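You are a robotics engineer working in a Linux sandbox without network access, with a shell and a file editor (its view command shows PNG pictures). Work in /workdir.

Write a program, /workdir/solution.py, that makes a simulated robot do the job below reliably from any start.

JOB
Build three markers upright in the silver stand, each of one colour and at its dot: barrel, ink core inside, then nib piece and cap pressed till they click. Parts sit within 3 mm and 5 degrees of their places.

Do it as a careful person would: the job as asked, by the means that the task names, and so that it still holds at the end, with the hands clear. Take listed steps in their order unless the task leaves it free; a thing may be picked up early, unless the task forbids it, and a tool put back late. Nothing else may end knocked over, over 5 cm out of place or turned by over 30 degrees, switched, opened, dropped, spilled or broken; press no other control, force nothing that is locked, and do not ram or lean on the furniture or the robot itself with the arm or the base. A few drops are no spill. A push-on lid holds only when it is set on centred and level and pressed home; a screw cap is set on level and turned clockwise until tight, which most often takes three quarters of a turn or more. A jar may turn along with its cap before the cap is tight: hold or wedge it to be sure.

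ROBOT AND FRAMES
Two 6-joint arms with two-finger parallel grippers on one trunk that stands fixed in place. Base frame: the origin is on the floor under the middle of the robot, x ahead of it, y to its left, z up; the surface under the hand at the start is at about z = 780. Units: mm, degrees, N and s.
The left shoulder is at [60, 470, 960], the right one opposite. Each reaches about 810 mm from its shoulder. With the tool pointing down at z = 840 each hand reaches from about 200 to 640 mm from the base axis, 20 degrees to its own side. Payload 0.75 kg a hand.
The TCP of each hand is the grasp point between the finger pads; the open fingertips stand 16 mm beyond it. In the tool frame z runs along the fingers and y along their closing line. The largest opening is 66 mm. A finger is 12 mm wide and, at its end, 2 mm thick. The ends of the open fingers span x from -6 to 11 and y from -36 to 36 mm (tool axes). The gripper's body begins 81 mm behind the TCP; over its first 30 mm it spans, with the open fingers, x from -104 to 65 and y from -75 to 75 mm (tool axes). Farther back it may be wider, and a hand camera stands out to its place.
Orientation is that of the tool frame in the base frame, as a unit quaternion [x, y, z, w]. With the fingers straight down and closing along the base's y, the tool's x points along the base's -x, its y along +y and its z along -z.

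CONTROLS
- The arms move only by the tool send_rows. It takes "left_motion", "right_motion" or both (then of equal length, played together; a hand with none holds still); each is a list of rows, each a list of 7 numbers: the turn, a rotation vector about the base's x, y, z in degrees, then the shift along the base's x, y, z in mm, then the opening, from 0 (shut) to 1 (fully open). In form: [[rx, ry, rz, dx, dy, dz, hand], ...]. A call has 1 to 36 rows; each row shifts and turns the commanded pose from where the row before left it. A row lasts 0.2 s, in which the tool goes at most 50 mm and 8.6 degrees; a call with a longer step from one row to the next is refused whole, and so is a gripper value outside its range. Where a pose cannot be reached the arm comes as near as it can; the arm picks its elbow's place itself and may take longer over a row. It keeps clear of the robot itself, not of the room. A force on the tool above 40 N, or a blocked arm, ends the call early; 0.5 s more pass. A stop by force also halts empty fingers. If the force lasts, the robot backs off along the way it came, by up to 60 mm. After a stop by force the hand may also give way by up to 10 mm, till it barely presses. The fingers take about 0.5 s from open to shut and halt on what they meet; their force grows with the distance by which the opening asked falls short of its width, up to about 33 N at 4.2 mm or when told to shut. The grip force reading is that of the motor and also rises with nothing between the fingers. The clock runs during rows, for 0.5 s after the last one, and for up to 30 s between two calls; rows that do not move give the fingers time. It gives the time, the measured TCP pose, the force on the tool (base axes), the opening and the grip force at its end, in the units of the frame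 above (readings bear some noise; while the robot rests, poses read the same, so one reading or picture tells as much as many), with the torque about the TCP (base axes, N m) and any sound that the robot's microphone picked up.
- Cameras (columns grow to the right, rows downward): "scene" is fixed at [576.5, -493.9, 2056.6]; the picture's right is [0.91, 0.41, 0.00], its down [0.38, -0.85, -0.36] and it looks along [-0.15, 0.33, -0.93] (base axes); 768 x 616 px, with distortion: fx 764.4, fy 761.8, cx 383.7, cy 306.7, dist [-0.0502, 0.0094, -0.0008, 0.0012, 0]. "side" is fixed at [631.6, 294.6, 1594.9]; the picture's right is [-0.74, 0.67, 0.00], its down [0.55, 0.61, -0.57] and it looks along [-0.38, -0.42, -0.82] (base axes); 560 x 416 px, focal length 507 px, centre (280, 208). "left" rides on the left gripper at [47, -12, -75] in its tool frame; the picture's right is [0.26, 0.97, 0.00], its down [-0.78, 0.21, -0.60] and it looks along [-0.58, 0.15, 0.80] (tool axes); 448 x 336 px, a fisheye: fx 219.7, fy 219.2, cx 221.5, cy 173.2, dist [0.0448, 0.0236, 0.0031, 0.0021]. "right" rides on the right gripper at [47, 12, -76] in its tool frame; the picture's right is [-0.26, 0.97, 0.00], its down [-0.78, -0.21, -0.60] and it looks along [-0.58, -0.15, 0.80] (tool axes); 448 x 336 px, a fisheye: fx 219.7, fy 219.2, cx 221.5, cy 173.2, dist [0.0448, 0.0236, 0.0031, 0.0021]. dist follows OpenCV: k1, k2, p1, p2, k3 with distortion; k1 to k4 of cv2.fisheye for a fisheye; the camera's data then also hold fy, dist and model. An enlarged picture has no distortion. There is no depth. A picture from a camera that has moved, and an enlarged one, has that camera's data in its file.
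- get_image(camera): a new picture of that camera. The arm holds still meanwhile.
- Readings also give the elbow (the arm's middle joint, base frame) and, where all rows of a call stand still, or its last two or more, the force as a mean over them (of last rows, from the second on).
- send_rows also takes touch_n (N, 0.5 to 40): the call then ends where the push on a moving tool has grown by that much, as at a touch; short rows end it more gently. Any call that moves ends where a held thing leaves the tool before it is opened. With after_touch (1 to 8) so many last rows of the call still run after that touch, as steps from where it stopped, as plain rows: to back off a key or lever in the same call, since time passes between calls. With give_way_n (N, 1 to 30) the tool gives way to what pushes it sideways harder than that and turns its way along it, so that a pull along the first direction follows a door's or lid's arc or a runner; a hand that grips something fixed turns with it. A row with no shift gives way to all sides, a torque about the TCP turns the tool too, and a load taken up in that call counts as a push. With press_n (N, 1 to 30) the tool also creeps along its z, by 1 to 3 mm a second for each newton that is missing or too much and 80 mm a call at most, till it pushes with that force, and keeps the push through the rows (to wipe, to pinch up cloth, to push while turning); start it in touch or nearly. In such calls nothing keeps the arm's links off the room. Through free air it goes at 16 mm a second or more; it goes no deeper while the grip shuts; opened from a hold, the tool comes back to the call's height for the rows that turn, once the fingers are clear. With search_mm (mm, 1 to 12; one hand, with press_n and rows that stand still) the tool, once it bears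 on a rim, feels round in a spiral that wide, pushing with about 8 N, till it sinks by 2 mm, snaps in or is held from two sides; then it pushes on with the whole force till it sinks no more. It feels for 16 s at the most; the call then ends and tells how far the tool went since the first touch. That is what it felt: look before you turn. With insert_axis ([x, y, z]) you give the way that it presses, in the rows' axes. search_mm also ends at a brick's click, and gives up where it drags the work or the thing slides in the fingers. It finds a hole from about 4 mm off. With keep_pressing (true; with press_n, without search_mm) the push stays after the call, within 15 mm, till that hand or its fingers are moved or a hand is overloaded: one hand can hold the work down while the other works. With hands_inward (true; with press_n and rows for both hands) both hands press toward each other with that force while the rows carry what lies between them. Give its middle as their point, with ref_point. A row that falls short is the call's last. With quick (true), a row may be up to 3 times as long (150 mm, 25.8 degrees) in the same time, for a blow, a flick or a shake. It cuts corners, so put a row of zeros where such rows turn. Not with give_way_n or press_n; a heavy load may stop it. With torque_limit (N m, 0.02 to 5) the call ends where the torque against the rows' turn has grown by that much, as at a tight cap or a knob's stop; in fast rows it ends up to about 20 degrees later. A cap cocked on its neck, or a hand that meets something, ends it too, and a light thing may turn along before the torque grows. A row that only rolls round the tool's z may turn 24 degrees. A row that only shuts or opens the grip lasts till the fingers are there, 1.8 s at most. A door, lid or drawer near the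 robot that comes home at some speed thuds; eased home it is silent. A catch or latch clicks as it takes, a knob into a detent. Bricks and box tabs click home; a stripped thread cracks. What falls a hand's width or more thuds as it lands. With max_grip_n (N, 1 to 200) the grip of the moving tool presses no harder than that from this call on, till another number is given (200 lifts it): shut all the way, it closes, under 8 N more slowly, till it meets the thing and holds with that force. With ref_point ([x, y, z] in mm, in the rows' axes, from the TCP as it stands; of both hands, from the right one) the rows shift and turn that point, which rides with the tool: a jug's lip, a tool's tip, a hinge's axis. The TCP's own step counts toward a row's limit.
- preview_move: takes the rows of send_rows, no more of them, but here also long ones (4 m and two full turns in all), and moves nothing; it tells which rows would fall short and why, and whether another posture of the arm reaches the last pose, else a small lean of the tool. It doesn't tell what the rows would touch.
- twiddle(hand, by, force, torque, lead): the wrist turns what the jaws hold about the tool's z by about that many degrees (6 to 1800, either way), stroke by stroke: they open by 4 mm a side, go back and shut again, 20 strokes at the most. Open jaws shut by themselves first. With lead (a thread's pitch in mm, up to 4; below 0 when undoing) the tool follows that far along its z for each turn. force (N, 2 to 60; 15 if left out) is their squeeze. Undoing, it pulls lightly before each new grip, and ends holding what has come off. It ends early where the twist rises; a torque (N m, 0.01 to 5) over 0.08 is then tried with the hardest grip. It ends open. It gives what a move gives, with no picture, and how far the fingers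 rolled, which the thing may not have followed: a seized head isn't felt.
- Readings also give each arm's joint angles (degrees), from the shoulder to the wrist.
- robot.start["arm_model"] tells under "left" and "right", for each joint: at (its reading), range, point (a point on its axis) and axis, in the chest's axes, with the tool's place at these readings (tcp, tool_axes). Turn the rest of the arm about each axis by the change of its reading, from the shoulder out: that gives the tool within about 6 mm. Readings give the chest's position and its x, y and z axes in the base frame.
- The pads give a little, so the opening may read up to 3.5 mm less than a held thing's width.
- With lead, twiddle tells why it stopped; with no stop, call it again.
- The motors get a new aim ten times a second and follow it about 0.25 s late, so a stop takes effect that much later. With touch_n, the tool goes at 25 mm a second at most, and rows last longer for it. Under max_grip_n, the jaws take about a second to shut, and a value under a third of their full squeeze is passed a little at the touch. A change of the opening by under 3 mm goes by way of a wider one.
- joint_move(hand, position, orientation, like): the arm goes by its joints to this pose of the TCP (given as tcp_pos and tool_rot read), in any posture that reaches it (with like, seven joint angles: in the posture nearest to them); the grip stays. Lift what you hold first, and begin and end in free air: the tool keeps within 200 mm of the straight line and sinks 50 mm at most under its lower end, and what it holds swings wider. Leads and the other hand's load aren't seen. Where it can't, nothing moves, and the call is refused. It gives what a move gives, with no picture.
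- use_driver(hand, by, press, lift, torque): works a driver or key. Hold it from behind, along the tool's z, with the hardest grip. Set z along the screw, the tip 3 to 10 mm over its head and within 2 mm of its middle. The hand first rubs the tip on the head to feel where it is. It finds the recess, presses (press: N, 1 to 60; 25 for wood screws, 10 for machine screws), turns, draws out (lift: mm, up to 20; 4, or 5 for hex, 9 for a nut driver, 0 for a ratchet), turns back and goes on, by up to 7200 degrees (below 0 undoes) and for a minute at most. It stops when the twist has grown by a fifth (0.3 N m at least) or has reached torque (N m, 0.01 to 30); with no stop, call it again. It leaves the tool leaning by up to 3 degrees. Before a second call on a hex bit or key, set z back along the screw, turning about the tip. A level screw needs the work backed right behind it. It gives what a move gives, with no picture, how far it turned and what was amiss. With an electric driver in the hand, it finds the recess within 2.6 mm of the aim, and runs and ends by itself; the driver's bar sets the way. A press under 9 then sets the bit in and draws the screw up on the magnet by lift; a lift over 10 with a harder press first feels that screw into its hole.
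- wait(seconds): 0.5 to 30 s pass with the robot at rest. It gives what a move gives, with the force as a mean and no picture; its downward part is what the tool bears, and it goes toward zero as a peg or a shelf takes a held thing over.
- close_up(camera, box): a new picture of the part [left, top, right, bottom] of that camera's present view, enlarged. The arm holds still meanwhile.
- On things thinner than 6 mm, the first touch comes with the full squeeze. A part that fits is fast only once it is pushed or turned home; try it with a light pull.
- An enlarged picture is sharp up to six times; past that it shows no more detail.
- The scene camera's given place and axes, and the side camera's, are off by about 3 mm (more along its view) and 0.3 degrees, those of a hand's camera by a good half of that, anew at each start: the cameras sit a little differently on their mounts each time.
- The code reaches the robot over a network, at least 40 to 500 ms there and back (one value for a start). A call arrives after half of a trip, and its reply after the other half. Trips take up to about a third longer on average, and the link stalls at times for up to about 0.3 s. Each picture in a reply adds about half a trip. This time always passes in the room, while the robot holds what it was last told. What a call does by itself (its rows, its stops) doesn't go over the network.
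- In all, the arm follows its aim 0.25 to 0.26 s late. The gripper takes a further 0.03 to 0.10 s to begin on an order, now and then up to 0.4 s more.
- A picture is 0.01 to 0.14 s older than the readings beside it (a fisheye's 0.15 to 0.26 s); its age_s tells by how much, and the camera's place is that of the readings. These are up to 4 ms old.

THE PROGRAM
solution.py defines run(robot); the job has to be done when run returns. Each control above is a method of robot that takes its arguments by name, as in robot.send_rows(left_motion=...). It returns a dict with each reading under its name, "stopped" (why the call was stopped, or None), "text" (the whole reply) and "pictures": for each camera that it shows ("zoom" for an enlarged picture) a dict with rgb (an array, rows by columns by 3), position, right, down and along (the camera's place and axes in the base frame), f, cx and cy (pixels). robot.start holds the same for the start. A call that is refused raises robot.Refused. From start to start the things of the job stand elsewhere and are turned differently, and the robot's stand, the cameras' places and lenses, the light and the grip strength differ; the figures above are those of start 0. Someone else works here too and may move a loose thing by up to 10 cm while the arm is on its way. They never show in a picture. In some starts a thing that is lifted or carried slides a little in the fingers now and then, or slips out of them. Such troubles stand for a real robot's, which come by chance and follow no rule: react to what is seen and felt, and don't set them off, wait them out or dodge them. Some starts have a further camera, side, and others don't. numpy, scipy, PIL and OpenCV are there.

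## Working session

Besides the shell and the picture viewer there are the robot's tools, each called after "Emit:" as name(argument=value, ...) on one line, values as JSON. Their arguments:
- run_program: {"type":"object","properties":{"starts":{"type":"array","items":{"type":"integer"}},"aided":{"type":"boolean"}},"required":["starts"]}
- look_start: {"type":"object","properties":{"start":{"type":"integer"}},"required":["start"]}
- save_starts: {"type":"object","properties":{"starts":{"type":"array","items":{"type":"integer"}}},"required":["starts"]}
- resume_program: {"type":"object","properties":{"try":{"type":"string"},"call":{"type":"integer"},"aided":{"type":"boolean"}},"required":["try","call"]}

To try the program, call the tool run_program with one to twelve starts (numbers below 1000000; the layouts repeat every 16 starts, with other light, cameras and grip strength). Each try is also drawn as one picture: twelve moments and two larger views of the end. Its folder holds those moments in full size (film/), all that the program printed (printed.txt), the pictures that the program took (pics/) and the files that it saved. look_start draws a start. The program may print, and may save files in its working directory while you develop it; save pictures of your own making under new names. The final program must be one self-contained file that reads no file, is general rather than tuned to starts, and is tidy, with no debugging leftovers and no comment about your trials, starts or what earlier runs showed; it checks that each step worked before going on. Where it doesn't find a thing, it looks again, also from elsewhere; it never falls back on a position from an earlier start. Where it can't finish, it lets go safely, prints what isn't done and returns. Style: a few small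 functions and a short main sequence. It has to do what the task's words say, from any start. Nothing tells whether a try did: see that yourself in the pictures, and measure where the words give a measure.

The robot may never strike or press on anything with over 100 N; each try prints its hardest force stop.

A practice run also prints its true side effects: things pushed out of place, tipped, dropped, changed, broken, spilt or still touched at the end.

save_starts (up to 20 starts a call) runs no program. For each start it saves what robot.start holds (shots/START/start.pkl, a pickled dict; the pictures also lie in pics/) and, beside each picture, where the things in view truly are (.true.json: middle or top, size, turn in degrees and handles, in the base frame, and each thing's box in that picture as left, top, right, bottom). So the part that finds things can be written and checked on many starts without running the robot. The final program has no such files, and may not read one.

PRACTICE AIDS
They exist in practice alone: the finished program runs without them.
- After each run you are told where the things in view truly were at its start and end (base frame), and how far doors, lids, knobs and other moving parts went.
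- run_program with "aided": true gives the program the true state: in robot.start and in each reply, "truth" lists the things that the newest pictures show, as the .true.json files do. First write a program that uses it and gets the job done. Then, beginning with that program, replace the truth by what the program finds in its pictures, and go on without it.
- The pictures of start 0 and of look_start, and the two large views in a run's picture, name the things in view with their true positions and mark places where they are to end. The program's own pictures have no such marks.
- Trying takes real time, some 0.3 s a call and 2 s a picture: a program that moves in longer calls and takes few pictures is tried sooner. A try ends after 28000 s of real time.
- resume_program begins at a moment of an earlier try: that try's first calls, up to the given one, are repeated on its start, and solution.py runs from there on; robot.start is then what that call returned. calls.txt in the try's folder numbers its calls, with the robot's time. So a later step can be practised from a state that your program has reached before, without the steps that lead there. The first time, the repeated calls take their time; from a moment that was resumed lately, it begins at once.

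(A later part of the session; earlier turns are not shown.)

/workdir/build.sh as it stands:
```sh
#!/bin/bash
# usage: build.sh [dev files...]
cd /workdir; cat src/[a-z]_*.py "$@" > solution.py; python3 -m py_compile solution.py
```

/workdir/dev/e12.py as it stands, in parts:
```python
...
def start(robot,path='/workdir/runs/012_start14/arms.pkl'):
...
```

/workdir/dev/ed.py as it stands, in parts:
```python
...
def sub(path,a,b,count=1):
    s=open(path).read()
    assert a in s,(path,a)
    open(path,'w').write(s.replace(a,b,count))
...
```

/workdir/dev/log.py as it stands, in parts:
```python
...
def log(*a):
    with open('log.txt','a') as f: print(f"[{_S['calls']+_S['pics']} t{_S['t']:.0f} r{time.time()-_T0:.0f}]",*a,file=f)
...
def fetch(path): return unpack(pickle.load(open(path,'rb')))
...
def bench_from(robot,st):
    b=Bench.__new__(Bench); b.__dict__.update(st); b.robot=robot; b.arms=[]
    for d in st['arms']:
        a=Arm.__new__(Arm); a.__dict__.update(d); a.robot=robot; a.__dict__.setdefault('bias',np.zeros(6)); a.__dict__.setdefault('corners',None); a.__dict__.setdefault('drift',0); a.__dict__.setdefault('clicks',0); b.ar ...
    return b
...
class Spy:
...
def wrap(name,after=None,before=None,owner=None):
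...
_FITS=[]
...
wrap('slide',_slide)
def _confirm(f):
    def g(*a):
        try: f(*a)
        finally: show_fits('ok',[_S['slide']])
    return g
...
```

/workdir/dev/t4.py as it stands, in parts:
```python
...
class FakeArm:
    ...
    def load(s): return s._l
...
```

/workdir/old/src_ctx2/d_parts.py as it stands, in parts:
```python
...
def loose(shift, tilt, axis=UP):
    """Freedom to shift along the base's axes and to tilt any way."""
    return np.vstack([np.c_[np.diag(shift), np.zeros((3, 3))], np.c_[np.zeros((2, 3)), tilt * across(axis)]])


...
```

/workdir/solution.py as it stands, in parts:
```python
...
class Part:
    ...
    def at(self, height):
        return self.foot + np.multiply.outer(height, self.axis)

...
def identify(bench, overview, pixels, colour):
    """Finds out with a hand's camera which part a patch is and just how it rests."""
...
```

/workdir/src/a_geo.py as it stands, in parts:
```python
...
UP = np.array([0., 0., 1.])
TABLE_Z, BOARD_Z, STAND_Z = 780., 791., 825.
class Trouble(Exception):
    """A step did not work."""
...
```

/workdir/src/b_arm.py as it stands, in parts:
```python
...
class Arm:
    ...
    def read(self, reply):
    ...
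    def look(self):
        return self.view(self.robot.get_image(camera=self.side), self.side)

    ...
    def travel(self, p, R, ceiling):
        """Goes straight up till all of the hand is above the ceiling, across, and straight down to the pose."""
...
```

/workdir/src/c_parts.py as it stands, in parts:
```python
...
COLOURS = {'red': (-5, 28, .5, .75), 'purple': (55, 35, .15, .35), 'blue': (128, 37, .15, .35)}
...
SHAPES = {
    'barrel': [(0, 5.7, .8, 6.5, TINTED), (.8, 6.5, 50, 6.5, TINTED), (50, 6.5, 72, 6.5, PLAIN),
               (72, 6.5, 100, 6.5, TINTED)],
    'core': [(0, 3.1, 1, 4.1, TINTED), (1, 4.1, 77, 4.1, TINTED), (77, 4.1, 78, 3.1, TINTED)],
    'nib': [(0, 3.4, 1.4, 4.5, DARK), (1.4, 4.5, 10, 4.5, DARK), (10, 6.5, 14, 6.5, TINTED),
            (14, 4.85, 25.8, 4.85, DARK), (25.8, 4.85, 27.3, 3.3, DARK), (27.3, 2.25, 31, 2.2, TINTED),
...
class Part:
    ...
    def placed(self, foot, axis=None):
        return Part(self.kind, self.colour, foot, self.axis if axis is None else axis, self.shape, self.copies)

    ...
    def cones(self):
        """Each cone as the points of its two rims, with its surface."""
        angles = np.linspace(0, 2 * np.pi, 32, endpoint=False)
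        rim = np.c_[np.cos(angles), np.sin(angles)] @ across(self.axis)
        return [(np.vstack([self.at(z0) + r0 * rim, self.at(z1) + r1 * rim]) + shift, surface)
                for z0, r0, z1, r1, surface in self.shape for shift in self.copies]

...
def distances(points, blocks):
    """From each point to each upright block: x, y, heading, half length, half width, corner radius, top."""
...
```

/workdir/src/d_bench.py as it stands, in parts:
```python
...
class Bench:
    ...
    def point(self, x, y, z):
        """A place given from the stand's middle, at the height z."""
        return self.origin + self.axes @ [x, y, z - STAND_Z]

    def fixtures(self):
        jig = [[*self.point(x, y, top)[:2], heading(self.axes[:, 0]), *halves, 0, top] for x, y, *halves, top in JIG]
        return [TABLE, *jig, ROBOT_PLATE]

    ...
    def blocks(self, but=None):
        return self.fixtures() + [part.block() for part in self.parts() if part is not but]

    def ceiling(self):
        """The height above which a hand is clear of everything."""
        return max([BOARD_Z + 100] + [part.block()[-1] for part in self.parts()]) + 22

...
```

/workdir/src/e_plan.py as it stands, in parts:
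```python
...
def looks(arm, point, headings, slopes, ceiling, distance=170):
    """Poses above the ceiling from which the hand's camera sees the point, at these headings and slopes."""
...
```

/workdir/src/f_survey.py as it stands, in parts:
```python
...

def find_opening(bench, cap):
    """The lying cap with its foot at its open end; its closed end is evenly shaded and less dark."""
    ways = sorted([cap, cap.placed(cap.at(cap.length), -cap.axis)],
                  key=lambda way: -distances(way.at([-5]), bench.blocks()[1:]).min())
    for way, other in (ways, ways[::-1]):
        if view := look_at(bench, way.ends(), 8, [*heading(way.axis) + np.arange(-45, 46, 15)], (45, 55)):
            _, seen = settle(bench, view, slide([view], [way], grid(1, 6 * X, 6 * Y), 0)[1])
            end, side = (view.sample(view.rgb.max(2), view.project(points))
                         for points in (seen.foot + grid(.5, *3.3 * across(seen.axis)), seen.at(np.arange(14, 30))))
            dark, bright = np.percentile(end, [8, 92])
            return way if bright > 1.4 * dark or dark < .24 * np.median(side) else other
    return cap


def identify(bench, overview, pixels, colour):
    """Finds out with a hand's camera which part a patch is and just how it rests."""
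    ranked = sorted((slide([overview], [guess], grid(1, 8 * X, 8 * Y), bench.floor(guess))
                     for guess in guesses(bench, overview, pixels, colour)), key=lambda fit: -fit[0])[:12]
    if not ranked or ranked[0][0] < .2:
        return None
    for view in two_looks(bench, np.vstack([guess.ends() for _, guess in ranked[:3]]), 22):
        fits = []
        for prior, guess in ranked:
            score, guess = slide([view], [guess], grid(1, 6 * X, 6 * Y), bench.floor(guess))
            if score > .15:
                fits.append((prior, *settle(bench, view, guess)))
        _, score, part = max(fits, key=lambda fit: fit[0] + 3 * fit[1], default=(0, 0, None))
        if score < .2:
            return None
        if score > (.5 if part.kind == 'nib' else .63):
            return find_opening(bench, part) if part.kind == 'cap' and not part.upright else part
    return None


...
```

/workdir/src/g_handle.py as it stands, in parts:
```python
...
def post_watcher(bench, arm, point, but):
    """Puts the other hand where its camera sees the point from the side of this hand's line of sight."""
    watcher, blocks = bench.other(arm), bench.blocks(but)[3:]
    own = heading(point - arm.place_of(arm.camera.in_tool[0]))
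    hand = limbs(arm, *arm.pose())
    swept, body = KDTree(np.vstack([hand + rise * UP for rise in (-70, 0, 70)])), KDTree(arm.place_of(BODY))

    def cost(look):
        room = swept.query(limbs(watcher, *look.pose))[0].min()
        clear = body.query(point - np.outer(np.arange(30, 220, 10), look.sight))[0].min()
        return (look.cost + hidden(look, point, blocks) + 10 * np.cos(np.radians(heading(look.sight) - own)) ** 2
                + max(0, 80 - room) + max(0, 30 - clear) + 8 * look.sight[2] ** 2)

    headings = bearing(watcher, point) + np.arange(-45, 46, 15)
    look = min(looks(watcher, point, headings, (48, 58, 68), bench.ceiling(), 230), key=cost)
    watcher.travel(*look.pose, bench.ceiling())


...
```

```bash
cd /workdir && ls shots/0 shots/0/pics | head -20; cat > dev/moved.py <<'E'
import glob,re,json,sys,numpy as np
N={'barrel':'marker barrel','core':'ink core','nib':'nib piece','cap':'marker cap'}
for d in sorted(sum((glob.glob(f'/workdir/runs/{a}_start*') for a in sys.argv[1:]),[])):
    s=int(d.split('start')[-1]); T={}
    for f in glob.glob(f'/workdir/shots/{s%16}/**/*.true.json',recursive=True):
        j=json.load(open(f)); j=j if isinstance(j,list) else j.get('things',j)
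        for t in j: T[t['name']]=t
    out=[];ch=[]
    for l in open(d+'/log.txt'):
        l=re.sub(r'\s+',' ',l).replace('[ ','[').replace(' ]',']')
        m=re.search(r'PICK .* (\w+) (\w+) foot \[(.*?)\](?: mid \[(.*?)\])?',l)
        if m:
            cur=m[1]+' '+m[2]; p=np.array((m[4] or m[3]).split(),float); t=T.get(m[1]+' '+N[m[2]])
            if t: out.append((round(float(np.linalg.norm(p[:2]-t['centre'][:2]))),cur))
        m=re.search(r'own sees.*in-hand change \[(.*?)\] twist \[(.*?)\]',l)
        if m: ch.append((round(float(np.linalg.norm(np.array(m[1].split(),float))),1),round(float(np.linalg.norm(np.array(m[2].split(),float))),1),cur))
    print(d.split('/')[-1],sorted(out)[-2:],sorted(ch)[-2:])
E
python3 dev/moved.py 037 038 039 040 041 042
```

```text
shots/0:
pics
start.pkl

shots/0/pics:
000_left.json
000_left.png
000_left.true.json
000_right.json
000_right.png
000_right.true.json
000_scene.json
000_scene.png
000_scene.true.json
000_side.json
000_side.png
000_side.true.json
037_start15 [(6, 'purple core'), (6, 'red core')] [(3.2, 2.0, 'red barrel'), (6.0, 2.6, 'red nib')]
038_start12 [(8, 'red barrel'), (9, 'red cap')] [(3.1, 1.5, 'red barrel'), (3.2, 1.3, 'blue barrel')]
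038_start3 [(2, 'red core'), (3, 'blue cap')] [(4.4, 1.3, 'blue nib'), (4.5, 1.2, 'purple barrel')]
039_start107 [(6, 'red cap'), (7, 'red nib')] [(4.4, 2.7, 'blue cap'), (4.5, 1.1, 'red core')]
039_start110 [(8, 'red barrel'), (8, 'red nib')] [(3.6, 2.3, 'blue nib'), (3.9, 0.7, 'purple barrel')]
039_start120 [(6, 'red core'), (7, 'purple core')] [(2.9, 0.2, 'red barrel'), (2.9, 0.4, 'purple barrel')]
040_start208 [(7, 'blue nib'), (8, 'red nib')] [(3.5, 1.4, 'red cap'), (5.6, 2.0, 'red nib')]
040_start209 [(5, 'red nib'), (8, 'purple nib')] [(6.9, 7.4, 'red cap'), (9.5, 1.5, 'red cap')]
040_start210 [(6, 'red nib'), (148, 'blue barrel')] [(4.3, 3.7, 'blue barrel'), (8.7, 0.9, 'blue barrel')]
040_start212 [(9, 'red nib'), (177, 'blue barrel')] [(4.7, 1.5, 'blue barrel'), (5.4, 1.2, 'red barrel')]
040_start213 [(6, 'red nib'), (7, 'purple nib')] [(3.5, 0.3, 'purple barrel'), (3.5, 2.6, 'purple cap')]
040_start223 [(4, 'red barrel'), (4, 'red nib')] [(2.2, 1.4, 'blue nib'), (2.7, 1.5, 'blue barrel')]
041_start214 [(2, 'purple core'), (2, 'red cap')] [(2.8, 1.4, 'red core'), (3.1, 0.2, 'blue nib')]
041_start215 [(3, 'blue core'), (3, 'red core')] [(2.1, 0.2, 'blue core'), (2.7, 0.6, 'blue barrel')]
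041_start217 [(6, 'purple nib'), (6, 'red nib')] [(3.2, 0.4, 'purple cap'), (3.6, 1.5, 'purple nib')]
041_start218 [(3, 'blue nib'), (4, 'red cap')] [(3.2, 1.6, 'blue cap'), (3.4, 0.3, 'blue core')]
041_start221 [(13, 'red cap'), (13, 'red nib')] [(2.5, 0.8, 'blue core'), (2.6, 1.5, 'blue cap')]
041_start225 [(6, 'purple cap'), (6, 'purple nib')] [(3.1, 0.2, 'red core'), (3.2, 1.7, 'purple nib')]
041_start226 [(5, 'red nib'), (6, 'blue nib')] [(2.3, 0.8, 'red nib'), (3.7, 1.6, 'purple barrel')]
041_start228 [(5, 'blue cap'), (7, 'red nib')] [(3.0, 0.4, 'purple barrel'), (11.0, 6.4, 'red nib')]
042_start131070 [(13, 'purple barrel'), (13, 'red nib')] [(2.6, 1.2, 'blue barrel'), (2.9, 1.5, 'red nib')]
042_start250005 [(7, 'blue cap'), (8, 'purple cap')] [(3.5, 0.7, 'purple core'), (3.9, 0.6, 'blue barrel')]
042_start371203 [(10, 'purple core'), (10, 'red core')] [(3.2, 0.6, 'blue core'), (4.1, 9.1, 'purple cap')]
042_start43219 [(5, 'red core'), (6, 'blue core')] [(3.0, 3.2, 'red nib'), (4.5, 2.1, 'blue barrel')]
042_start480000 [(17, 'purple nib'), (17, 'red barrel')] [(3.1, 1.3, 'purple barrel'), (4.6, 1.9, 'red nib')]
042_start52811 [(10, 'blue nib'), (10, 'red nib')] [(3.0, 0.4, 'purple core'), (4.0, 3.6, 'blue cap')]
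042_start610012 [(5, 'red core'), (7, 'red nib')] [(3.9, 0.9, 'red cap'), (4.2, 1.6, 'red nib')]
042_start64004 [(5, 'blue cap'), (5, 'red core')] [(3.6, 1.1, 'blue barrel'), (3.7, 0.7, 'purple barrel')]
042_start777775 [(7, 'red barrel'), (9, 'red nib')] [(2.5, 0.7, 'red barrel'), (4.9, 9.0, 'red nib')]
042_start8808 [(6, 'purple cap'), (6, 'purple nib')] [(2.7, 0.4, 'red barrel'), (3.3, 0.3, 'purple cap')]
042_start9612 [(3, 'red barrel'), (4, 'blue cap')] [(2.7, 0.5, 'red core'), (4.9, 1.1, 'red cap')]
042_start999995 [(7, 'purple core'), (7, 'red core')] [(3.5, 0.2, 'red core'), (4.1, 0.4, 'purple core')]
```

```bash
cd /workdir && W=230 ./lg 041_start228 | grep -n -A22 'PICK.*red nib' | cut -c1-250
```

```text
187:[269 t630 r1187] PICK left cost 1.3 red nib foot [370.79 194.66 783.04] lean [.14 .01] grasp tilt 30 TRUE [364.0, 195.0, 809.0] tilt 0
188-[273 t647 r1206] fit 046 pick .90 red nib foot [369.53 196.89 787.35] lean [.12 .3] moved [-3.26 -1.77 4.31] TRUE [364.0, 195.0, 809.0] tilt 0
189-[276 t654 r1215] line_up 2 calls; off [2.34 -1.27 8.08] q [53.83 21.39 114.5 -40.27 44.6 105.12]
190-[277 t656 r1217] lower 1 calls; left -.3 at [370.38 198.41 813.5] push 1.6
191-[279 t660 r1226] picked left p [369.71 199.5 848.55] q [53.57 18.89 113.8 -37.21 47.83 100.71] aim-q [.42 -1.55 .18 -.36 0. .64] gap 7.2 push -.5
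192-[281 t674 r1250] watcher [328.47 -179.79 964.5] sight [.61 .7 -.38] own [.48 -.41 -.78] holder q [46.73 36.42 61.7 4.34 52.8 -2.47]
193-[283 t674 r1254] fit 047 m1 .94 red barrel foot [475.67 7.32 797.11] lean [-.15 -.33] moved [-.04 .1 .06] TRUE [473.0, 5.0, 847.0] tilt 0
194-[283 t674 r1254] fit 047 m1 .85 red nib foot [470.65 15.57 920.36] lean [2.74 -6.28] moved [1.33 -1.25 .55] TRUE [469.0, 12.0, 939.0] tilt 6
195-[283 t674 r1254] own sees [-.28 -.4 .04] watcher shift [-.77 -.34 -1.91] score .85 in-hand change [5.81 1.2 -9.23] twist [-1.6 6.12 .91]
196-[285 t680 r1263] line_up 2 calls; off [.1 .07 7.95] q [46.26 34.86 69.61 7.69 40.2 -5.8]
197-[286 t682 r1268] lower 1 calls; left -.7 at [474.15 7.16 891.37] push .2
198-[288 t682 r1272] fit 048 m0 .64 red nib foot [474.16 7.63 889.] lean [-.71 -1.25] moved [.63 .46 -.42] TRUE [472.0, 5.0, 908.0] tilt 1
199-[288 t682 r1272] check score .64 in-hand change [1.63 .35 1.75] twist [-.42 -.91 .34]
200-[288 t682 r1272] entered [475.41 6.74 897.1]
201-[289 t685 r1278] step [475.12 5.06 890.62] lean [-.23 .24] force [1.1 1. -.4] aim-q [.11 -1.82 .62 .08 -.71 .26]
202-[290 t686 r1282] ! send_rows heard: snap
203-[290 t686 r1282] step [475.4 6.31 889.03] lean [-.12 -.01] force [.4 -.5 6.9] aim-q [.16 -.29 .95 -.04 -.47 .59]
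204-[290 t686 r1282] press 1 calls; clicked 1 off [-.01 -.43 1.93] push 6.9
205-[290 t686 r1282] press 0 calls; clicked 1 off [-.01 -.43 1.93] push 6.9
206-[290 t686 r1282] seated True off [-.01 -.43 -8.07] push 6.9
207-[292 t691 r1289] DONE red nib TRUE [473.0, 5.0, 907.0] tilt 0
208-[293 t691 r1290] fit 049 ok .88 red nib foot [475.69 7.15 887.] lean [0. 0.] moved [0. 0. 4.] TRUE [473.0, 5.0, 907.0] tilt 0
209-[293 t691 r1291] PICK right cost 3.7 blue nib foot [435.94 115.03 790.85] lean [.05 -.19] grasp tilt 45 TRUE [434.0, 112.0, 809.0] tilt 0
```

```bash
cd /workdir && W=260 ./lg 041_start228 | grep -A1 'identify red' | cut -c1-280; cat > dev/zerr.py <<'E'
import glob,re,json,sys,numpy as np
N={'barrel':'marker barrel','core':'ink core','nib':'nib piece','cap':'marker cap'};H={'barrel':50,'core':39,'nib':18.5,'cap':17.5}
rows=[]
for d in sorted(sum((glob.glob(f'/workdir/runs/{a}_start*') for a in sys.argv[1:]),[])):
    s=int(d.split('start')[-1]); T={}
    for f in glob.glob(f'/workdir/shots/{s%16}/**/*.true.json',recursive=True):
        j=json.load(open(f)); j=j if isinstance(j,list) else j.get('things',j)
        for t in j: T[t['name']]=t
    for l in open(d+'/log.txt'):
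        l=re.sub(r'\s+',' ',l).replace('[ ','[').replace(' ]',']')
        m=re.search(r'(PICK|fit \d+ pick) .* (\w+) (\w+) foot \[(.*?)\](?: mid \[(.*?)\])?',l)
        if m:
            t=T.get(m[2]+' '+N[m[3]]); z=float(m[5].split()[2]) if m[5] else float(m[4].split()[2])+H[m[3]]
            if t: rows.append((m[1][:3],m[3],z-t['centre'][2],d.split('/')[-1],m[2]))
for w in('PIC','fit'):
  for k in N:
    r=sorted((x for x in rows if x[:2]==(w,k)),key=lambda x:x[2]); z=np.array([x[2] for x in r])
    print(w,k,len(z),'mean %.1f sd %.1f'%(z.mean(),z.std()),[(round(x[2],1),x[3][9:],x[4]) for x in r[:3]+r[-3:]])
E
python3 dev/zerr.py 038 039 040 041 042
```

```text
[46 t120 r185] identify red [386.9 -113.42] 668 -> red cap foot [390.96 -111.43 791.06] lean [.34 .08] | others [('cap', True_, 1.0), ('barrel', True_, .44), ('barrel', True_, .44), ('nib', True_, .41), ('nib', False_, .34)]
[46 t120 r185] fit 003 id 1.00 red cap foot [390.96 -111.43 791.06] lean [.34 .08] moved [.15 0. .06] TRUE [388.0, -114.0, 808.0] tilt 0
--
[50 t128 r198] identify red [505.58 -278.] 648 -> red core foot [506.59 -269.6 791.71] lean [.11 -.29] | others [('core', True_, 1.0), ('cap', True_, .34), ('barrel', True_, .22), ('barrel', True_, .22)]
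[50 t128 r198] fit 005 id 1.00 red core foot [506.59 -269.6 791.71] lean [.11 -.29] moved [-1.7 -.35 .71] TRUE [505.0, -272.0, 830.0] tilt 0
--
[61 t155 r239] identify red [500.8 133.75] 459 -> red barrel foot [507.7 122.92 789.83] lean [.17 -.6] | others [('barrel', True_, .97), ('barrel', True_, .97), ('cap', True_, .51), ('nib', True_, .35), ('core', True_, .24)]
[61 t155 r239] fit 010 id .97 red barrel foot [507.7 122.92 789.83] lean [.17 -.6] moved [1.21 -.03 -1.17] TRUE [505.0, 120.0, 841.0] tilt 0
--
[67 t167 r257] identify red [367.9 197.32] 208 -> red nib foot [370.79 194.66 783.04] lean [.14 .01] | others [('nib', True_, .9), ('nib', True_, .85), ('nib', False_, .55), ('barrel', True_, .32), ('barrel', True_, .32)]
[67 t167 r257] fit 013 id .90 red nib foot [370.79 194.66 783.04] lean [.14 .01] moved [1.01 -.75 3.04] TRUE [364.0, 195.0, 809.0] tilt 0
PIC barrel 95 mean -0.1 sd 0.7 [(-1.7, '212', 'blue'), (-1.6, '9612', 'purple'), (-1.6, '999995', 'purple'), (1.4, '52811', 'purple'), (1.5, '208', 'purple'), (2.0, '480000', 'purple')]
PIC core 93 mean 1.4 sd 0.6 [(0.1, '210', 'red'), (0.2, '208', 'red'), (0.4, '120', 'red'), (2.6, '107', 'red'), (2.7, '107', 'blue'), (2.7, '107', 'purple')]
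PIC nib 93 mean 0.6 sd 1.7 [(-7.9, '610012', 'red'), (-7.5, '228', 'red'), (-1.9, '225', 'blue'), (2.7, '225', 'red'), (6.5, '225', 'purple'), (7.5, '209', 'purple')]
PIC cap 85 mean 0.9 sd 1.2 [(-1.1, '250005', 'purple'), (-0.8, '250005', 'blue'), (-0.8, '213', 'red'), (3.8, '110', 'purple'), (4.0, '218', 'red'), (6.4, '225', 'purple')]
fit barrel 95 mean -0.2 sd 0.9 [(-2.8, '209', 'purple'), (-2.6, '209', 'red'), (-2.2, '209', 'blue'), (1.2, '107', 'blue'), (1.4, '212', 'blue'), (1.4, '999995', 'blue')]
fit core 93 mean 1.2 sd 0.8 [(-1.3, '250005', 'red'), (-0.6, '120', 'red'), (-0.4, '12', 'red'), (2.8, '107', 'red'), (2.9, '107', 'purple'), (2.9, '107', 'blue')]
fit nib 93 mean 1.0 sd 1.2 [(-3.1, '228', 'red'), (-2.8, '610012', 'red'), (-1.1, '214', 'purple'), (3.4, '225', 'purple'), (3.4, '110', 'red'), (4.4, '480000', 'red')]
fit cap 84 mean 0.8 sd 1.0 [(-2.8, '250005', 'purple'), (-1.6, '12', 'purple'), (-1.4, '250005', 'blue'), (2.5, '225', 'purple'), (2.6, '225', 'blue'), (3.3, '610012', 'blue')]
```

```bash
cd /workdir && cat dev/ed.py && python3 - <<'E'
exec(open('dev/ed.py').read())
sub(S,'''def find_opening(bench, cap):''','''def unrest(bench, part):
    """How far a part at this pose would float above the table, the board and the stand, or be sunk in them."""
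    return abs(distances(np.vstack([points for points, _ in part.cones()]), bench.fixtures()[:3]).min())


def find_opening(bench, cap):''')
sub(S,'''        _, score, part = max(fits, key=lambda fit: fit[0] + 3 * fit[1], default=(0, 0, None))
''','''        _, score, part = max(fits, key=lambda fit: fit[0] + 3 * fit[1] - unrest(bench, fit[2]) / 12,
                             default=(0, 0, None))
''')
sub(G,'''    look = min(looks(watcher, point, headings, (48, 58, 68), bench.ceiling(), 230), key=cost)
    watcher.travel(*look.pose, bench.ceiling())
''','''    look = min(looks(watcher, point, headings, (48, 58, 68), bench.ceiling(), 230), key=cost, default=None)
    if look is None:
        raise Trouble(f'the {watcher.side} hand cannot get a view of the marker')
    watcher.travel(*look.pose, bench.ceiling())
''')
E
cat dev/t2.py; cat dev/t3.py; ls runs/041_start228 | head -80 | tr '\n' ' '
```

```text
import re
def sub(path,a,b,count=1):
    s=open(path).read()
    assert a in s,(path,a)
    open(path,'w').write(s.replace(a,b,count))
def func(path,name,new):
    s=open(path).read()
    m=re.search(r'^def '+name+r'\(.*?(?=^\n\n(?:def |class |# -|[A-Z])|\Z)',s,re.S|re.M)
    assert m,name
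    open(path,'w').write(s[:m.start()]+new.strip('\n')+'\n'+s[m.end():])
A,B,C,D,P,S,G,H=['/workdir/src/'+n+'.py' for n in 'a_geo b_arm c_parts d_bench e_plan f_survey g_handle h_job'.split()]
L='/workdir/dev/log.py'
# regression of single-view fits (pick and id) from logged runs
import sys,glob,os
exec(open('/workdir/solution.py').read()); os.chdir('/tmp')
rng=np.random.default_rng(0)
class B:
    pass
for run in sys.argv[1:]:
    d=glob.glob(f'/workdir/runs/{run}*')[0]
    st=fetch(sorted(glob.glob(d+'/state*.pkl'))[0])[0]
    b=Bench.__new__(Bench); b.__dict__.update(st)
    for f in sorted(glob.glob(d+'/f*_pick.pkl')+glob.glob(d+'/f*_id.pkl')):
        (fits,)=fetch(f); (s,p),vs,start,fr,pv,floor=fits[0]; v=vs[0]
        out=[]
        for k in range(3):
            g=p.placed(p.foot+np.r_[rng.uniform(-5,5,2),0])
            s0,q=slide([v],[g],grid(1,10*X,10*Y),b.floor(g)); s1,q=settle(b,v,q); out.append((s0,s1,q))
        far=max(np.linalg.norm(o[2].foot-out[0][2].foot) for o in out)
        print(os.path.basename(f)[:-4],p.colour,p.kind,'' if p.upright else 'lying','old %.2f'%s,'slide %.2f new'%out[0][0],' '.join('%.2f'%o[1] for o in out),'moved',np.round(out[0][2].foot-p.foot,1),'spread %.1f'%far)
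# regression of two-view fits (m1) from logged runs
import sys,glob,os
exec(open('/workdir/solution.py').read()); os.chdir('/tmp')
class W: drift=0
class FakeArm:
    def __init__(s,a,view,load): s.a=a; a.q=view.q; s._l=load
    def load(s): return s._l
    def pose(s): return s.a.pose()
    def place_of(s,p): return s.a.place_of(p)
for run in sys.argv[1:]:
    d=glob.glob(f'/workdir/runs/{run}*')[0]
    st=fetch(sorted(glob.glob(d+'/state*.pkl'))[0])[0]; b=bench_from(None,st)
    for f in sorted(glob.glob(d+'/f*_m1.pkl')):
        (fits,)=fetch(f); (s,t),vs,*_=fits[0]; (sl,l),vl,*_=fits[1]
        own,side=vl; first=vs[0]; load=vs[1].parts[0]
        arm=min(b.arms,key=lambda a:np.linalg.norm(a.mount(copy.copy(own),a.errors).place-own.place)); w=b.other(arm); w.mount(side,w.errors)
        own.parts=side.parts=[load]
        hole=b.holes[t.colour]; nominal=t.placed(hole-HOLE_DEPTH*UP-(t.kind=='dot')*b.axes@(SPOTS[3]-SPOTS[0]),UP)
        W.drift=0; t2=see_target(first,side,nominal,W); fa=FakeArm(arm,own,load)
        s2,l2=see_load([own,side],fa,t2,1); R=arm.pose()[1]
        print(os.path.basename(f)[:4],load.kind,'own %.1f'%unit(t.at(t.length)-own.place)[2],'| old %.2f'%sl,np.round((l.foot-load.foot)@R,1),'| new %.2f'%s2,np.round((l2.foot-load.foot)@R,1),'| rel change',np.round((l2.foot-t2.at(t2.length))-(l.foot-t.at(t.length)),1),'target',np.round(t2.at(t2.length)-nominal.at(t2.length),1))
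calls.txt f002_id.pkl f003_id.pkl f004_id.pkl f005_id.pkl f006_id.pkl f007_id.pkl f008_id.pkl f009_id.pkl f010_id.pkl f011_id.pkl f012_id.pkl f013_id.pkl f014_pick.pkl f015_m1.pkl f016_m0.pkl f017_ok.pkl f018_pick.pkl f019_m1.pkl f020_m1.pkl f021_m1.pkl f022_m1.pkl f023_m0.pkl f024_ok.pkl f025_pick.pkl f026_m1.pkl f027_m1.pkl f028_m0.pkl f029_ok.pkl f030_pick.pkl f031_m1.pkl f032_m0.pkl f033_ok.pkl f034_pick.pkl f035_m1.pkl f036_m0.pkl f037_ok.pkl f038_pick.pkl f039_m1.pkl f040_m0.pkl f041_ok.pkl f042_pick.pkl f043_m1.pkl f044_m0.pkl f045_ok.pkl f046_pick.pkl f047_m1.pkl f048_m0.pkl f049_ok.pkl f050_pick.pkl f051_m1.pkl f052_m0.pkl f053_ok.pkl f054_pick.pkl f055_m1.pkl f056_m0.pkl f057_ok.pkl f058_pick.pkl f059_m1.pkl f060_m0.pkl f061_ok.pkl f062_pick.pkl f063_m1.pkl f064_m0.pkl f065_ok.pkl film film.png id002.pkl id003.pkl id004.pkl id005.pkl id006.pkl id007.pkl id008.pkl id009.pkl id010.pkl id011.pkl id012.pkl id013.pkl log.txt 
```

```bash
cd /workdir && ./build.sh dev/log.py && cat > dev/t6.py <<'E'
# regression of identify() from logged runs
import sys,glob,os,json
exec(open('/workdir/solution.py').read()); os.chdir('/tmp')
N={'barrel':'marker barrel','core':'ink core','nib':'nib piece','cap':'marker cap'}
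show_fits=lambda *a:None; keep=lambda *a:None
find_opening=lambda b,c:c
for run in sys.argv[1:]:
    d=glob.glob(f'/workdir/runs/{run}*')[0]; s=int(d.split('start')[-1]); T={}
    for f in glob.glob(f'/workdir/shots/{s%16}/**/*.true.json',recursive=True):
        j=json.load(open(f)); j=j if isinstance(j,list) else j.get('things',j)
        for t in j: T[t['name']]=t
    mos,st=fetch(sorted(glob.glob(d+'/mos*.pkl'))[0]); b=bench_from(None,st); out=[]
    for f in sorted(glob.glob(d+'/id*.pkl')):
        v,pixels,colour=fetch(f); old=fetch(f.replace('/id','/f').replace('.pkl','_id.pkl'))[0][0][0][1]
        if old.kind not in('nib','cap'): continue
        two_looks=lambda *a:[v]
        p=identify(b,mos,pixels,colour); _FITS.clear()
        if p: out.append(f"{colour[0]}{p.kind}{'' if p.upright else '~'} {old.at(old.length/2)[2]-T[colour+' '+N[old.kind]]['centre'][2]:.0f}>{p.at(p.length/2)[2]-T[colour+' '+N[p.kind]]['centre'][2]:.0f}/{unrest(b,p):.0f}")
        else: out.append('None')
    print(run,*out)
E
(python3 dev/t6.py 041_start228 042_start610012 041_start225 040_start209 042_start777775 & python3 dev/t6.py 041_start218 042_start480000 042_start52811 042_start371203 041_start226; wait)
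```

```text
041_start218 rcap 4>0/1 bcap 1>1/2 pcap 1>1/0 bnib 1>1/1 pnib 0>0/0 rnib 2>2/1
042_start480000 bcap 1>1/1 pcap 0>0/0 rcap 0>0/0 pnib 1>1/1 None bnib 1>1/0 rnib~ 0>0/0
042_start52811 pcap~ 3>3/1 bcap~ 2>3/0 rcap -1>-1/1 pnib -0>-0/1 None bnib 0>0/0 rnib 0>0/0
042_start371203 pcap~ -0>-0/1 bcap 0>0/1 rcap 0>0/0 bnib 1>1/0 rnib~ 0>0/0 pnib 1>1/0
041_start226 pcap 0>0/0 rcap 0>0/0 bnib -1>-1/1 pnib 1>1/1 rnib 2>2/1 bcap 0>0/1
041_start228 bcap 0>0/1 rcap 1>1/0 pcap 1>1/0 pnib 1>1/1 bnib 0>0/0 rnib -7>1/0
042_start610012 bcap~ 3>3/0 pcap 1>1/1 rcap 0>0/0 pnib 1>1/0 bnib 2>2/2 rnib -8>1/1
041_start225 pcap 6>0/1 rcap 0>0/1 bcap 1>1/0 pnib 7>1/0 None bnib -2>-2/1 rnib 3>3/2
040_start209 rcap -0>-0/0 pcap -0>-0/0 bcap 0>0/0 pnib 7>-0/1 rnib 3>3/2 bnib -1>-1/1
042_start777775 pcap 2>2/3 bcap 1>1/1 rcap 1>1/1 pnib 1>1/0 bnib -0>-0/1 rnib~ 2>2/1
```

```bash
cd /workdir && cat > dev/inject.py <<'E'


# ---- practice-only test of the recovery code: lets some parts go in mid-carry and misremembers where one is
_I=dict(armed=None,todo=None)
def _inj_pick(f):
    def g(bench,plan):
        key=(plan.part.kind,plan.part.colour)
        f(bench,plan)
        if key in _I['drop']: _I['drop'].remove(key); _I['armed']=plan.arm; log('   ! WILL DROP')
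    return g
pick=_inj_pick(pick)
def _inj_prepare(f):
    def g(bench):
        f(bench); rng=_I['rng']
        key=(['nib','cap'][rng.integers(2)],list(COLOURS)[rng.integers(3)]); p=bench.loose[key]
        for _ in range(200):
            new=bench.point(rng.uniform(-105,-40),(p.foot-bench.origin)[1]+rng.uniform(-90,90),BOARD_Z)
            if np.linalg.norm(new-p.foot)>25 and distances(new[None],bench.blocks()[2:]).min()>22 and abs((new-bench.origin)[1])<235:
                bench.loose[key]=p.placed(new,UP); log('   ! MISPLACED',key,new-p.foot); break
    return g
prepare=_inj_prepare(prepare)
_get=Spy.__getattr__
def _inj_get(s,name):
    f=_get(s,name)
    if name!='send_rows' or not _I['armed']: return f
    def call(**k):
        arm=_I['armed']; key=arm.side+'_motion'
        if key not in k: return f(**k)
        _I['armed']=None; rows=k[key]; n=max(1,int(len(rows)*_I['rng'].uniform(.05,.75)))
        r=f(**{key:rows[:min(n,26)]+[[0.]*6+[.45]]*4+[[0.]*7]*1})
        log('   ! DROPPED at',r[arm.side+'_tcp_pos'])
        return {**r,'stopped':'test drop'}
    return call
Spy.__getattr__=_inj_get
_run2=run
def run(robot):
    rng=_I['rng']=np.random.default_rng(int(robot.start['pictures']['scene']['rgb'].sum()))
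    _I['drop']=[(k,list(COLOURS)[rng.integers(3)]) for k in SHAPES]
    _run2(robot)
E
python3 - <<'E'
exec(open('/workdir/dev/ed.py').read())
sub(L,"def _confirm(f):","wrap('fit_one',None,lambda *a:_FITS.clear())\ndef _confirm(f):")
E
./build.sh dev/log.py dev/inject.py
```

```text
(no output)
```

Emit:
run_program(starts=[302,310,311,313,317,306], aided=true)

```text
start 302: the program ran to its end; ended at 1403 s after 605 calls; force stops 0; side effects: none; picture: runs/043_start302/film.png
truly, at the start (base frame, mm): red marker barrel middle [505.0, 170.0, 841.0], turned -90.0 degrees; red ink core middle [505.0, -222.0, 830.0], turned -90.0 degrees; purple marker barrel middle [505.0, 222.0, 841.0], turned -90.0 degrees; purple ink core middle [505.0, -118.0, 830.0], turned -90.0 degrees; blue marker barrel middle [505.0, 118.0, 841.0], turned -90.0 degrees; blue ink core middle [505.0, -170.0, 830.0], turned -90.0 degrees; red nib piece middle [375.0, 273.0, 798.0], turned 95.0 degrees; red marker cap middle [401.0, -57.0, 808.0], turned -42.0 degrees; purple nib piece middle [412.0, 63.0, 809.0], turned 11.0 degrees; purple marker cap middle [341.0, -139.0, 798.0], turned 33.0 degrees; blue nib piece middle [446.0, 160.0, 809.0], turned -58.0 degrees; blue marker cap middle [432.0, -205.0, 808.0], turned -148.0 degrees; marker stand middle [465.0, 0.0, 808.0], turned -90.0 degrees; marker parts board middle [450.0, 0.0, 796.0], turned -90.0 degrees; dark green fine tip cap middle [659.0, 222.0, 787.0], turned 54.0 degrees
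truly, at the end (base frame, mm): red marker barrel middle [473.0, 55.0, 847.0], turned -119.0 degrees; red ink core middle [473.0, 55.0, 848.0], turned -48.0 degrees; purple marker barrel middle [473.0, 0.0, 847.0], turned -104.0 degrees; purple ink core middle [473.0, 0.0, 848.0], turned -61.0 degrees; blue marker barrel middle [473.0, -55.0, 847.0], turned -76.0 degrees; blue ink core middle [473.0, -54.0, 848.0], turned -83.0 degrees; red nib piece middle [473.0, 55.0, 907.0], turned 136.0 degrees; red marker cap middle [473.0, 55.0, 919.0], turned 96.0 degrees; purple nib piece middle [473.0, 0.0, 907.0], turned 46.0 degrees; purple marker cap middle [473.0, 0.0, 919.0], turned -130.0 degrees; blue nib piece middle [473.0, -55.0, 907.0], turned 22.0 degrees; blue marker cap middle [473.0, -55.0, 919.0], turned -13.0 degrees; spray button middle [630.0, 575.0, 892.0], slid to -0.0 (shut 0.0, open 6.0); stamp cleaner spray middle [630.0, 575.0, 830.0], turned -90.0 degrees
truly, parts that move: spray button slides from 0 (shut) to 6 (open) mm: -0 at the start, -0 to -0 on the way, -0 at the end
Trying again: test drop.
Trying again: the blue barrel is not in its place.
Trying again: test drop.
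Trying again: the red nib is no longer where it was.
Trying again: test drop.
Trying again: test drop.
402 203 1403 2123

start 310: the program ran to its end; ended at 1325 s after 516 calls; force stops 0; side effects: none; picture: runs/043_start310/film.png
truly, at the start (base frame, mm): red marker barrel middle [455.0, 120.0, 841.0], turned -90.0 degrees; red ink core middle [455.0, -272.0, 830.0], turned -90.0 degrees; purple marker barrel middle [455.0, 172.0, 841.0], turned -90.0 degrees; purple ink core middle [455.0, -168.0, 830.0], turned -90.0 degrees; blue marker barrel middle [455.0, 68.0, 841.0], turned -90.0 degrees; blue ink core middle [455.0, -220.0, 830.0], turned -90.0 degrees; red nib piece middle [325.0, 191.0, 809.0], turned -70.0 degrees; red marker cap middle [285.0, -95.0, 798.0], turned -159.0 degrees; purple nib piece middle [341.0, 90.0, 809.0], turned -56.0 degrees; purple marker cap middle [360.0, -198.0, 808.0], turned 143.0 degrees; blue nib piece middle [279.0, 156.0, 798.0], turned 20.0 degrees; blue marker cap middle [335.0, -256.0, 808.0], turned -36.0 degrees; marker stand middle [415.0, -50.0, 808.0], turned -90.0 degrees; marker parts board middle [400.0, -50.0, 796.0], turned -90.0 degrees
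truly, at the end (base frame, mm): red marker barrel middle [297.0, -34.0, 797.0], turned 51.0 degrees; red ink core middle [455.0, -272.0, 830.0], turned -90.0 degrees; purple marker barrel middle [423.0, -50.0, 847.0], turned -82.0 degrees; purple ink core middle [423.0, -50.0, 848.0], turned -82.0 degrees; blue marker barrel middle [423.0, -105.0, 847.0], turned -59.0 degrees; blue ink core middle [423.0, -105.0, 848.0], turned -78.0 degrees; red nib piece middle [325.0, 191.0, 809.0], turned -70.0 degrees; red marker cap middle [285.0, -95.0, 798.0], turned -159.0 degrees; purple nib piece middle [423.0, -50.0, 907.0], turned -76.0 degrees; purple marker cap middle [423.0, -50.0, 919.0], turned 115.0 degrees; blue nib piece middle [423.0, -105.0, 907.0], turned 41.0 degrees; blue marker cap middle [423.0, -105.0, 919.0], turned 14.0 degrees; spray button middle [580.0, 525.0, 892.0], slid to -0.0 (shut 0.0, open 6.0); stamp cleaner spray middle [580.0, 525.0, 830.0], turned -90.0 degrees; gift box lid middle [575.0, 690.0, 816.0], turned -84.0 degrees; dotted embossing plate middle [575.0, -625.0, 783.0], turned -88.0 degrees
truly, parts that move: spray button slides from 0 (shut) to 6 (open) mm: -0 at the start, -0 to -0 on the way, -0 at the end
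Trying again: test drop.
Trying again: the purple nib is no longer where it was.
Trying again: test drop.
Not done: the red marker lacks its barrel, core, nib, cap.
318 198 1324 1838

start 311: the program ran to its end; ended at 916 s after 359 calls; force stops 0; side effects: none; picture: runs/043_start311/film.png
truly, at the start (base frame, mm): red marker barrel middle [455.0, 220.0, 841.0], turned -90.0 degrees; red ink core middle [455.0, -172.0, 830.0], turned -90.0 degrees; purple marker barrel middle [455.0, 272.0, 841.0], turned -90.0 degrees; purple ink core middle [455.0, -68.0, 830.0], turned -90.0 degrees; blue marker barrel middle [455.0, 168.0, 841.0], turned -90.0 degrees; blue ink core middle [455.0, -120.0, 830.0], turned -90.0 degrees; red nib piece middle [279.0, 254.0, 798.0], turned 50.0 degrees; red marker cap middle [338.0, -64.0, 808.0], turned 7.0 degrees; purple nib piece middle [337.0, 87.0, 809.0], turned -116.0 degrees; purple marker cap middle [275.0, -89.0, 798.0], turned 52.0 degrees; blue nib piece middle [367.0, 199.0, 809.0], turned 61.0 degrees; blue marker cap middle [274.0, -231.0, 798.0], turned -159.0 degrees; marker stand middle [415.0, 50.0, 808.0], turned -90.0 degrees; marker parts board middle [400.0, 50.0, 796.0], turned -90.0 degrees; light green marker middle [626.0, -46.0, 790.0], turned 157.0 degrees; white card panel middle [598.0, -245.0, 780.0]
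truly, at the end (base frame, mm): red marker barrel middle [423.0, 105.0, 847.0], turned -74.0 degrees; red ink core middle [544.0, -75.0, 784.0], turned -178.0 degrees; purple marker barrel middle [423.0, 50.0, 847.0], turned -112.0 degrees; purple ink core middle [424.0, 50.0, 848.0], turned -32.0 degrees; blue marker barrel middle [423.0, -5.0, 847.0], turned -111.0 degrees; blue ink core middle [423.0, -5.0, 848.0], turned -79.0 degrees; red nib piece middle [279.0, 254.0, 798.0], turned 50.0 degrees; red marker cap middle [338.0, -64.0, 808.0], turned 7.0 degrees; purple nib piece middle [423.0, 50.0, 907.0], turned -116.0 degrees; purple marker cap middle [423.0, 50.0, 919.0], turned 72.0 degrees; blue nib piece middle [423.0, -5.0, 907.0], turned 100.0 degrees; blue marker cap middle [423.0, -5.0, 919.0], turned -98.0 degrees; spray button middle [580.0, 625.0, 892.0], slid to -0.0 (shut 0.0, open 6.0); stamp cleaner spray middle [580.0, 625.0, 830.0], turned -90.0 degrees; dotted embossing plate middle [575.0, -525.0, 783.0], turned -88.0 degrees; stamp scrubber middle [575.0, 490.0, 786.0], turned -88.0 degrees
truly, parts that move: spray button slides from 0 (shut) to 6 (open) mm: -0 at the start, -0 to -0 on the way, -0 at the end
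Trying again: test drop.
Trying again: test drop.
Trying again: the red core is out of reach.
Trying again: the red core is out of reach.
Trying again: the red core is out of reach.
Trying again: the red core is out of reach.
Trying again: the red core is out of reach.
Trying again: the red core is out of reach.
Trying again: the red core is out of reach.
Trying again: the purple nib is no longer where it was.
Trying again: test drop.
Not done: the red marker lacks its core, nib, cap.
237 122 916 1294

start 313: the program ran to its end; ended at 1107 s after 476 calls; force stops 0; side effects: none; picture: runs/043_start313/film.png
truly, at the start (base frame, mm): red marker barrel middle [405.0, 170.0, 841.0], turned -90.0 degrees; red ink core middle [405.0, -222.0, 830.0], turned -90.0 degrees; purple marker barrel middle [405.0, 222.0, 841.0], turned -90.0 degrees; purple ink core middle [405.0, -118.0, 830.0], turned -90.0 degrees; blue marker barrel middle [405.0, 118.0, 841.0], turned -90.0 degrees; blue ink core middle [405.0, -170.0, 830.0], turned -90.0 degrees; red nib piece middle [329.0, 235.0, 809.0], turned -21.0 degrees; red marker cap middle [275.0, -117.0, 808.0], turned -132.0 degrees; purple nib piece middle [327.0, 141.0, 809.0], turned -22.0 degrees; purple marker cap middle [341.0, -140.0, 808.0], turned -57.0 degrees; blue nib piece middle [347.0, 179.0, 809.0], turned 144.0 degrees; blue marker cap middle [242.0, -266.0, 798.0], turned 104.0 degrees; marker stand middle [365.0, 0.0, 808.0], turned -90.0 degrees; marker parts board middle [350.0, 0.0, 796.0], turned -90.0 degrees; light green marker middle [576.0, -96.0, 790.0], turned 157.0 degrees; white card panel middle [548.0, -295.0, 780.0]
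truly, at the end (base frame, mm): red marker barrel middle [373.0, 55.0, 847.0], turned -101.0 degrees; red ink core middle [374.0, 55.0, 848.0], turned -89.0 degrees; purple marker barrel middle [373.0, 0.0, 847.0], turned -123.0 degrees; purple ink core middle [372.0, 0.0, 848.0], turned -97.0 degrees; blue marker barrel middle [373.0, -55.0, 847.0], turned 41.0 degrees; blue ink core middle [373.0, -55.0, 848.0], turned -83.0 degrees; red nib piece middle [373.0, 55.0, 907.0], turned -70.0 degrees; red marker cap middle [373.0, 55.0, 919.0], turned -126.0 degrees; purple nib piece middle [373.0, 0.0, 907.0], turned 9.0 degrees; purple marker cap middle [373.0, 0.0, 919.0], turned -78.0 degrees; blue nib piece middle [373.0, -55.0, 907.0], turned 72.0 degrees; blue marker cap middle [373.0, -55.0, 919.0], turned 155.0 degrees; spray button middle [530.0, 575.0, 892.0], slid to -0.0 (shut 0.0, open 6.0); stamp cleaner spray middle [530.0, 575.0, 830.0], turned -90.0 degrees; gift box lid middle [525.0, 740.0, 816.0], turned -84.0 degrees; dotted embossing plate middle [525.0, -575.0, 783.0], turned -88.0 degrees
truly, parts that move: spray button slides from 0 (shut) to 6 (open) mm: -0 at the start, -0 to -0 on the way, -0 at the end
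Trying again: test drop.
Trying again: test drop.
Trying again: the red nib is no longer where it was.
Trying again: test drop.
Trying again: test drop.
322 154 1107 1653

start 317: the program ran to its end; ended at 1083 s after 441 calls; force stops 0; side effects: none; picture: runs/043_start317/film.png
truly, at the start (base frame, mm): red marker barrel middle [455.0, 20.0, 841.0], turned -90.0 degrees; red ink core middle [455.0, -372.0, 830.0], turned -90.0 degrees; purple marker barrel middle [455.0, 72.0, 841.0], turned -90.0 degrees; purple ink core middle [455.0, -268.0, 830.0], turned -90.0 degrees; blue marker barrel middle [455.0, -32.0, 841.0], turned -90.0 degrees; blue ink core middle [455.0, -320.0, 830.0], turned -90.0 degrees; red nib piece middle [271.0, 67.0, 798.0], turned -156.0 degrees; red marker cap middle [320.0, -171.0, 808.0], turned -123.0 degrees; purple nib piece middle [311.0, -116.0, 809.0], turned -140.0 degrees; purple marker cap middle [330.0, -322.0, 808.0], turned -113.0 degrees; blue nib piece middle [280.0, 37.0, 798.0], turned 72.0 degrees; blue marker cap middle [268.0, -384.0, 798.0], turned 32.0 degrees; marker stand middle [415.0, -150.0, 808.0], turned -90.0 degrees; marker parts board middle [400.0, -150.0, 796.0], turned -90.0 degrees; light green marker middle [626.0, -246.0, 790.0], turned 157.0 degrees; white card panel middle [598.0, -445.0, 780.0]
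truly, at the end (base frame, mm): red marker barrel middle [423.0, -95.0, 847.0], turned -119.0 degrees; red ink core middle [423.0, -95.0, 848.0], turned -59.0 degrees; purple marker barrel middle [423.0, -150.0, 847.0], turned -129.0 degrees; purple ink core middle [423.0, -150.0, 848.0], turned -69.0 degrees; blue marker barrel middle [423.0, -205.0, 847.0], turned -110.0 degrees; blue ink core middle [424.0, -205.0, 848.0], turned -81.0 degrees; red nib piece middle [423.0, -95.0, 907.0], turned 173.0 degrees; red marker cap middle [423.0, -95.0, 919.0], turned -135.0 degrees; purple nib piece middle [423.0, -150.0, 907.0], turned -151.0 degrees; purple marker cap middle [423.0, -150.0, 919.0], turned -104.0 degrees; blue nib piece middle [423.0, -205.0, 907.0], turned 22.0 degrees; blue marker cap middle [423.0, -205.0, 919.0], turned 40.0 degrees; green card strip middle [590.0, -560.0, 780.0]; dotted embossing plate middle [575.0, -725.0, 783.0], turned -88.0 degrees
truly, parts that move: spray button slides from 0 (shut) to 6 (open) mm: -0 at the start, -0 to -0 on the way, -0 at the end
Trying again: test drop.
Trying again: test drop.
Trying again: test drop.
Trying again: test drop.
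301 140 1082 1599

start 306: the program ran to its end; ended at 1028 s after 407 calls; force stops 0; side effects: none; picture: runs/043_start306/film.png
truly, at the start (base frame, mm): red marker barrel middle [455.0, 70.0, 841.0], turned -90.0 degrees; red ink core middle [455.0, -322.0, 830.0], turned -90.0 degrees; purple marker barrel middle [455.0, 122.0, 841.0], turned -90.0 degrees; purple ink core middle [455.0, -218.0, 830.0], turned -90.0 degrees; blue marker barrel middle [455.0, 18.0, 841.0], turned -90.0 degrees; blue ink core middle [455.0, -270.0, 830.0], turned -90.0 degrees; red nib piece middle [317.0, 96.0, 809.0], turned 65.0 degrees; red marker cap middle [325.0, -214.0, 808.0], turned -105.0 degrees; purple nib piece middle [293.0, 39.0, 798.0], turned 17.0 degrees; purple marker cap middle [358.0, -287.0, 808.0], turned -170.0 degrees; blue nib piece middle [355.0, 70.0, 812.0], turned -90.0 degrees; blue marker cap middle [319.0, -414.0, 798.0], turned 36.0 degrees; marker stand middle [415.0, -100.0, 808.0], turned -90.0 degrees; marker parts board middle [400.0, -100.0, 796.0], turned -90.0 degrees; dark green fine tip cap middle [609.0, 122.0, 787.0], turned 54.0 degrees
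truly, at the end (base frame, mm): red marker barrel middle [423.0, -45.0, 847.0], turned -136.0 degrees; red ink core middle [455.0, -322.0, 830.0], turned -90.0 degrees; purple marker barrel middle [423.0, -100.0, 847.0], turned -157.0 degrees; purple ink core middle [423.0, -100.0, 848.0], turned -65.0 degrees; blue marker barrel middle [423.0, -155.0, 847.0], turned -59.0 degrees; blue ink core middle [466.0, -166.0, 795.0], turned 137.0 degrees; red nib piece middle [317.0, 96.0, 809.0], turned 65.0 degrees; red marker cap middle [325.0, -214.0, 808.0], turned -105.0 degrees; purple nib piece middle [423.0, -100.0, 907.0], turned 43.0 degrees; purple marker cap middle [423.0, -100.0, 919.0], turned 159.0 degrees; blue nib piece middle [355.0, 70.0, 812.0], turned -90.0 degrees; blue marker cap middle [319.0, -414.0, 798.0], turned 36.0 degrees; spray button middle [580.0, 475.0, 892.0], slid to -0.0 (shut 0.0, open 6.0); gift box lid middle [575.0, 640.0, 816.0], turned -84.0 degrees; gift box middle [575.0, 640.0, 800.0], turned -84.0 degrees; stamp cleaner spray middle [580.0, 475.0, 830.0], turned -90.0 degrees
truly, parts that move: spray button slides from 0 (shut) to 6 (open) mm: -0 at the start, -0 to -0 on the way, -0 at the end
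Trying again: test drop.
Trying again: test drop.
Trying again: the blue core is out of reach.
Trying again: the blue core is out of reach.
Trying again: the blue core is out of reach.
Trying again: the blue core is out of reach.
Trying again: the blue core is out of reach.
Trying again: the blue core is out of reach.
Trying again: the blue core is out of reach.
Trying again: the blue core is out of reach.
Trying again: test drop.
Not done: the red marker lacks its barrel, core, nib, cap.
Not done: the blue marker lacks its core, nib, cap.
241 166 1028 1416
```

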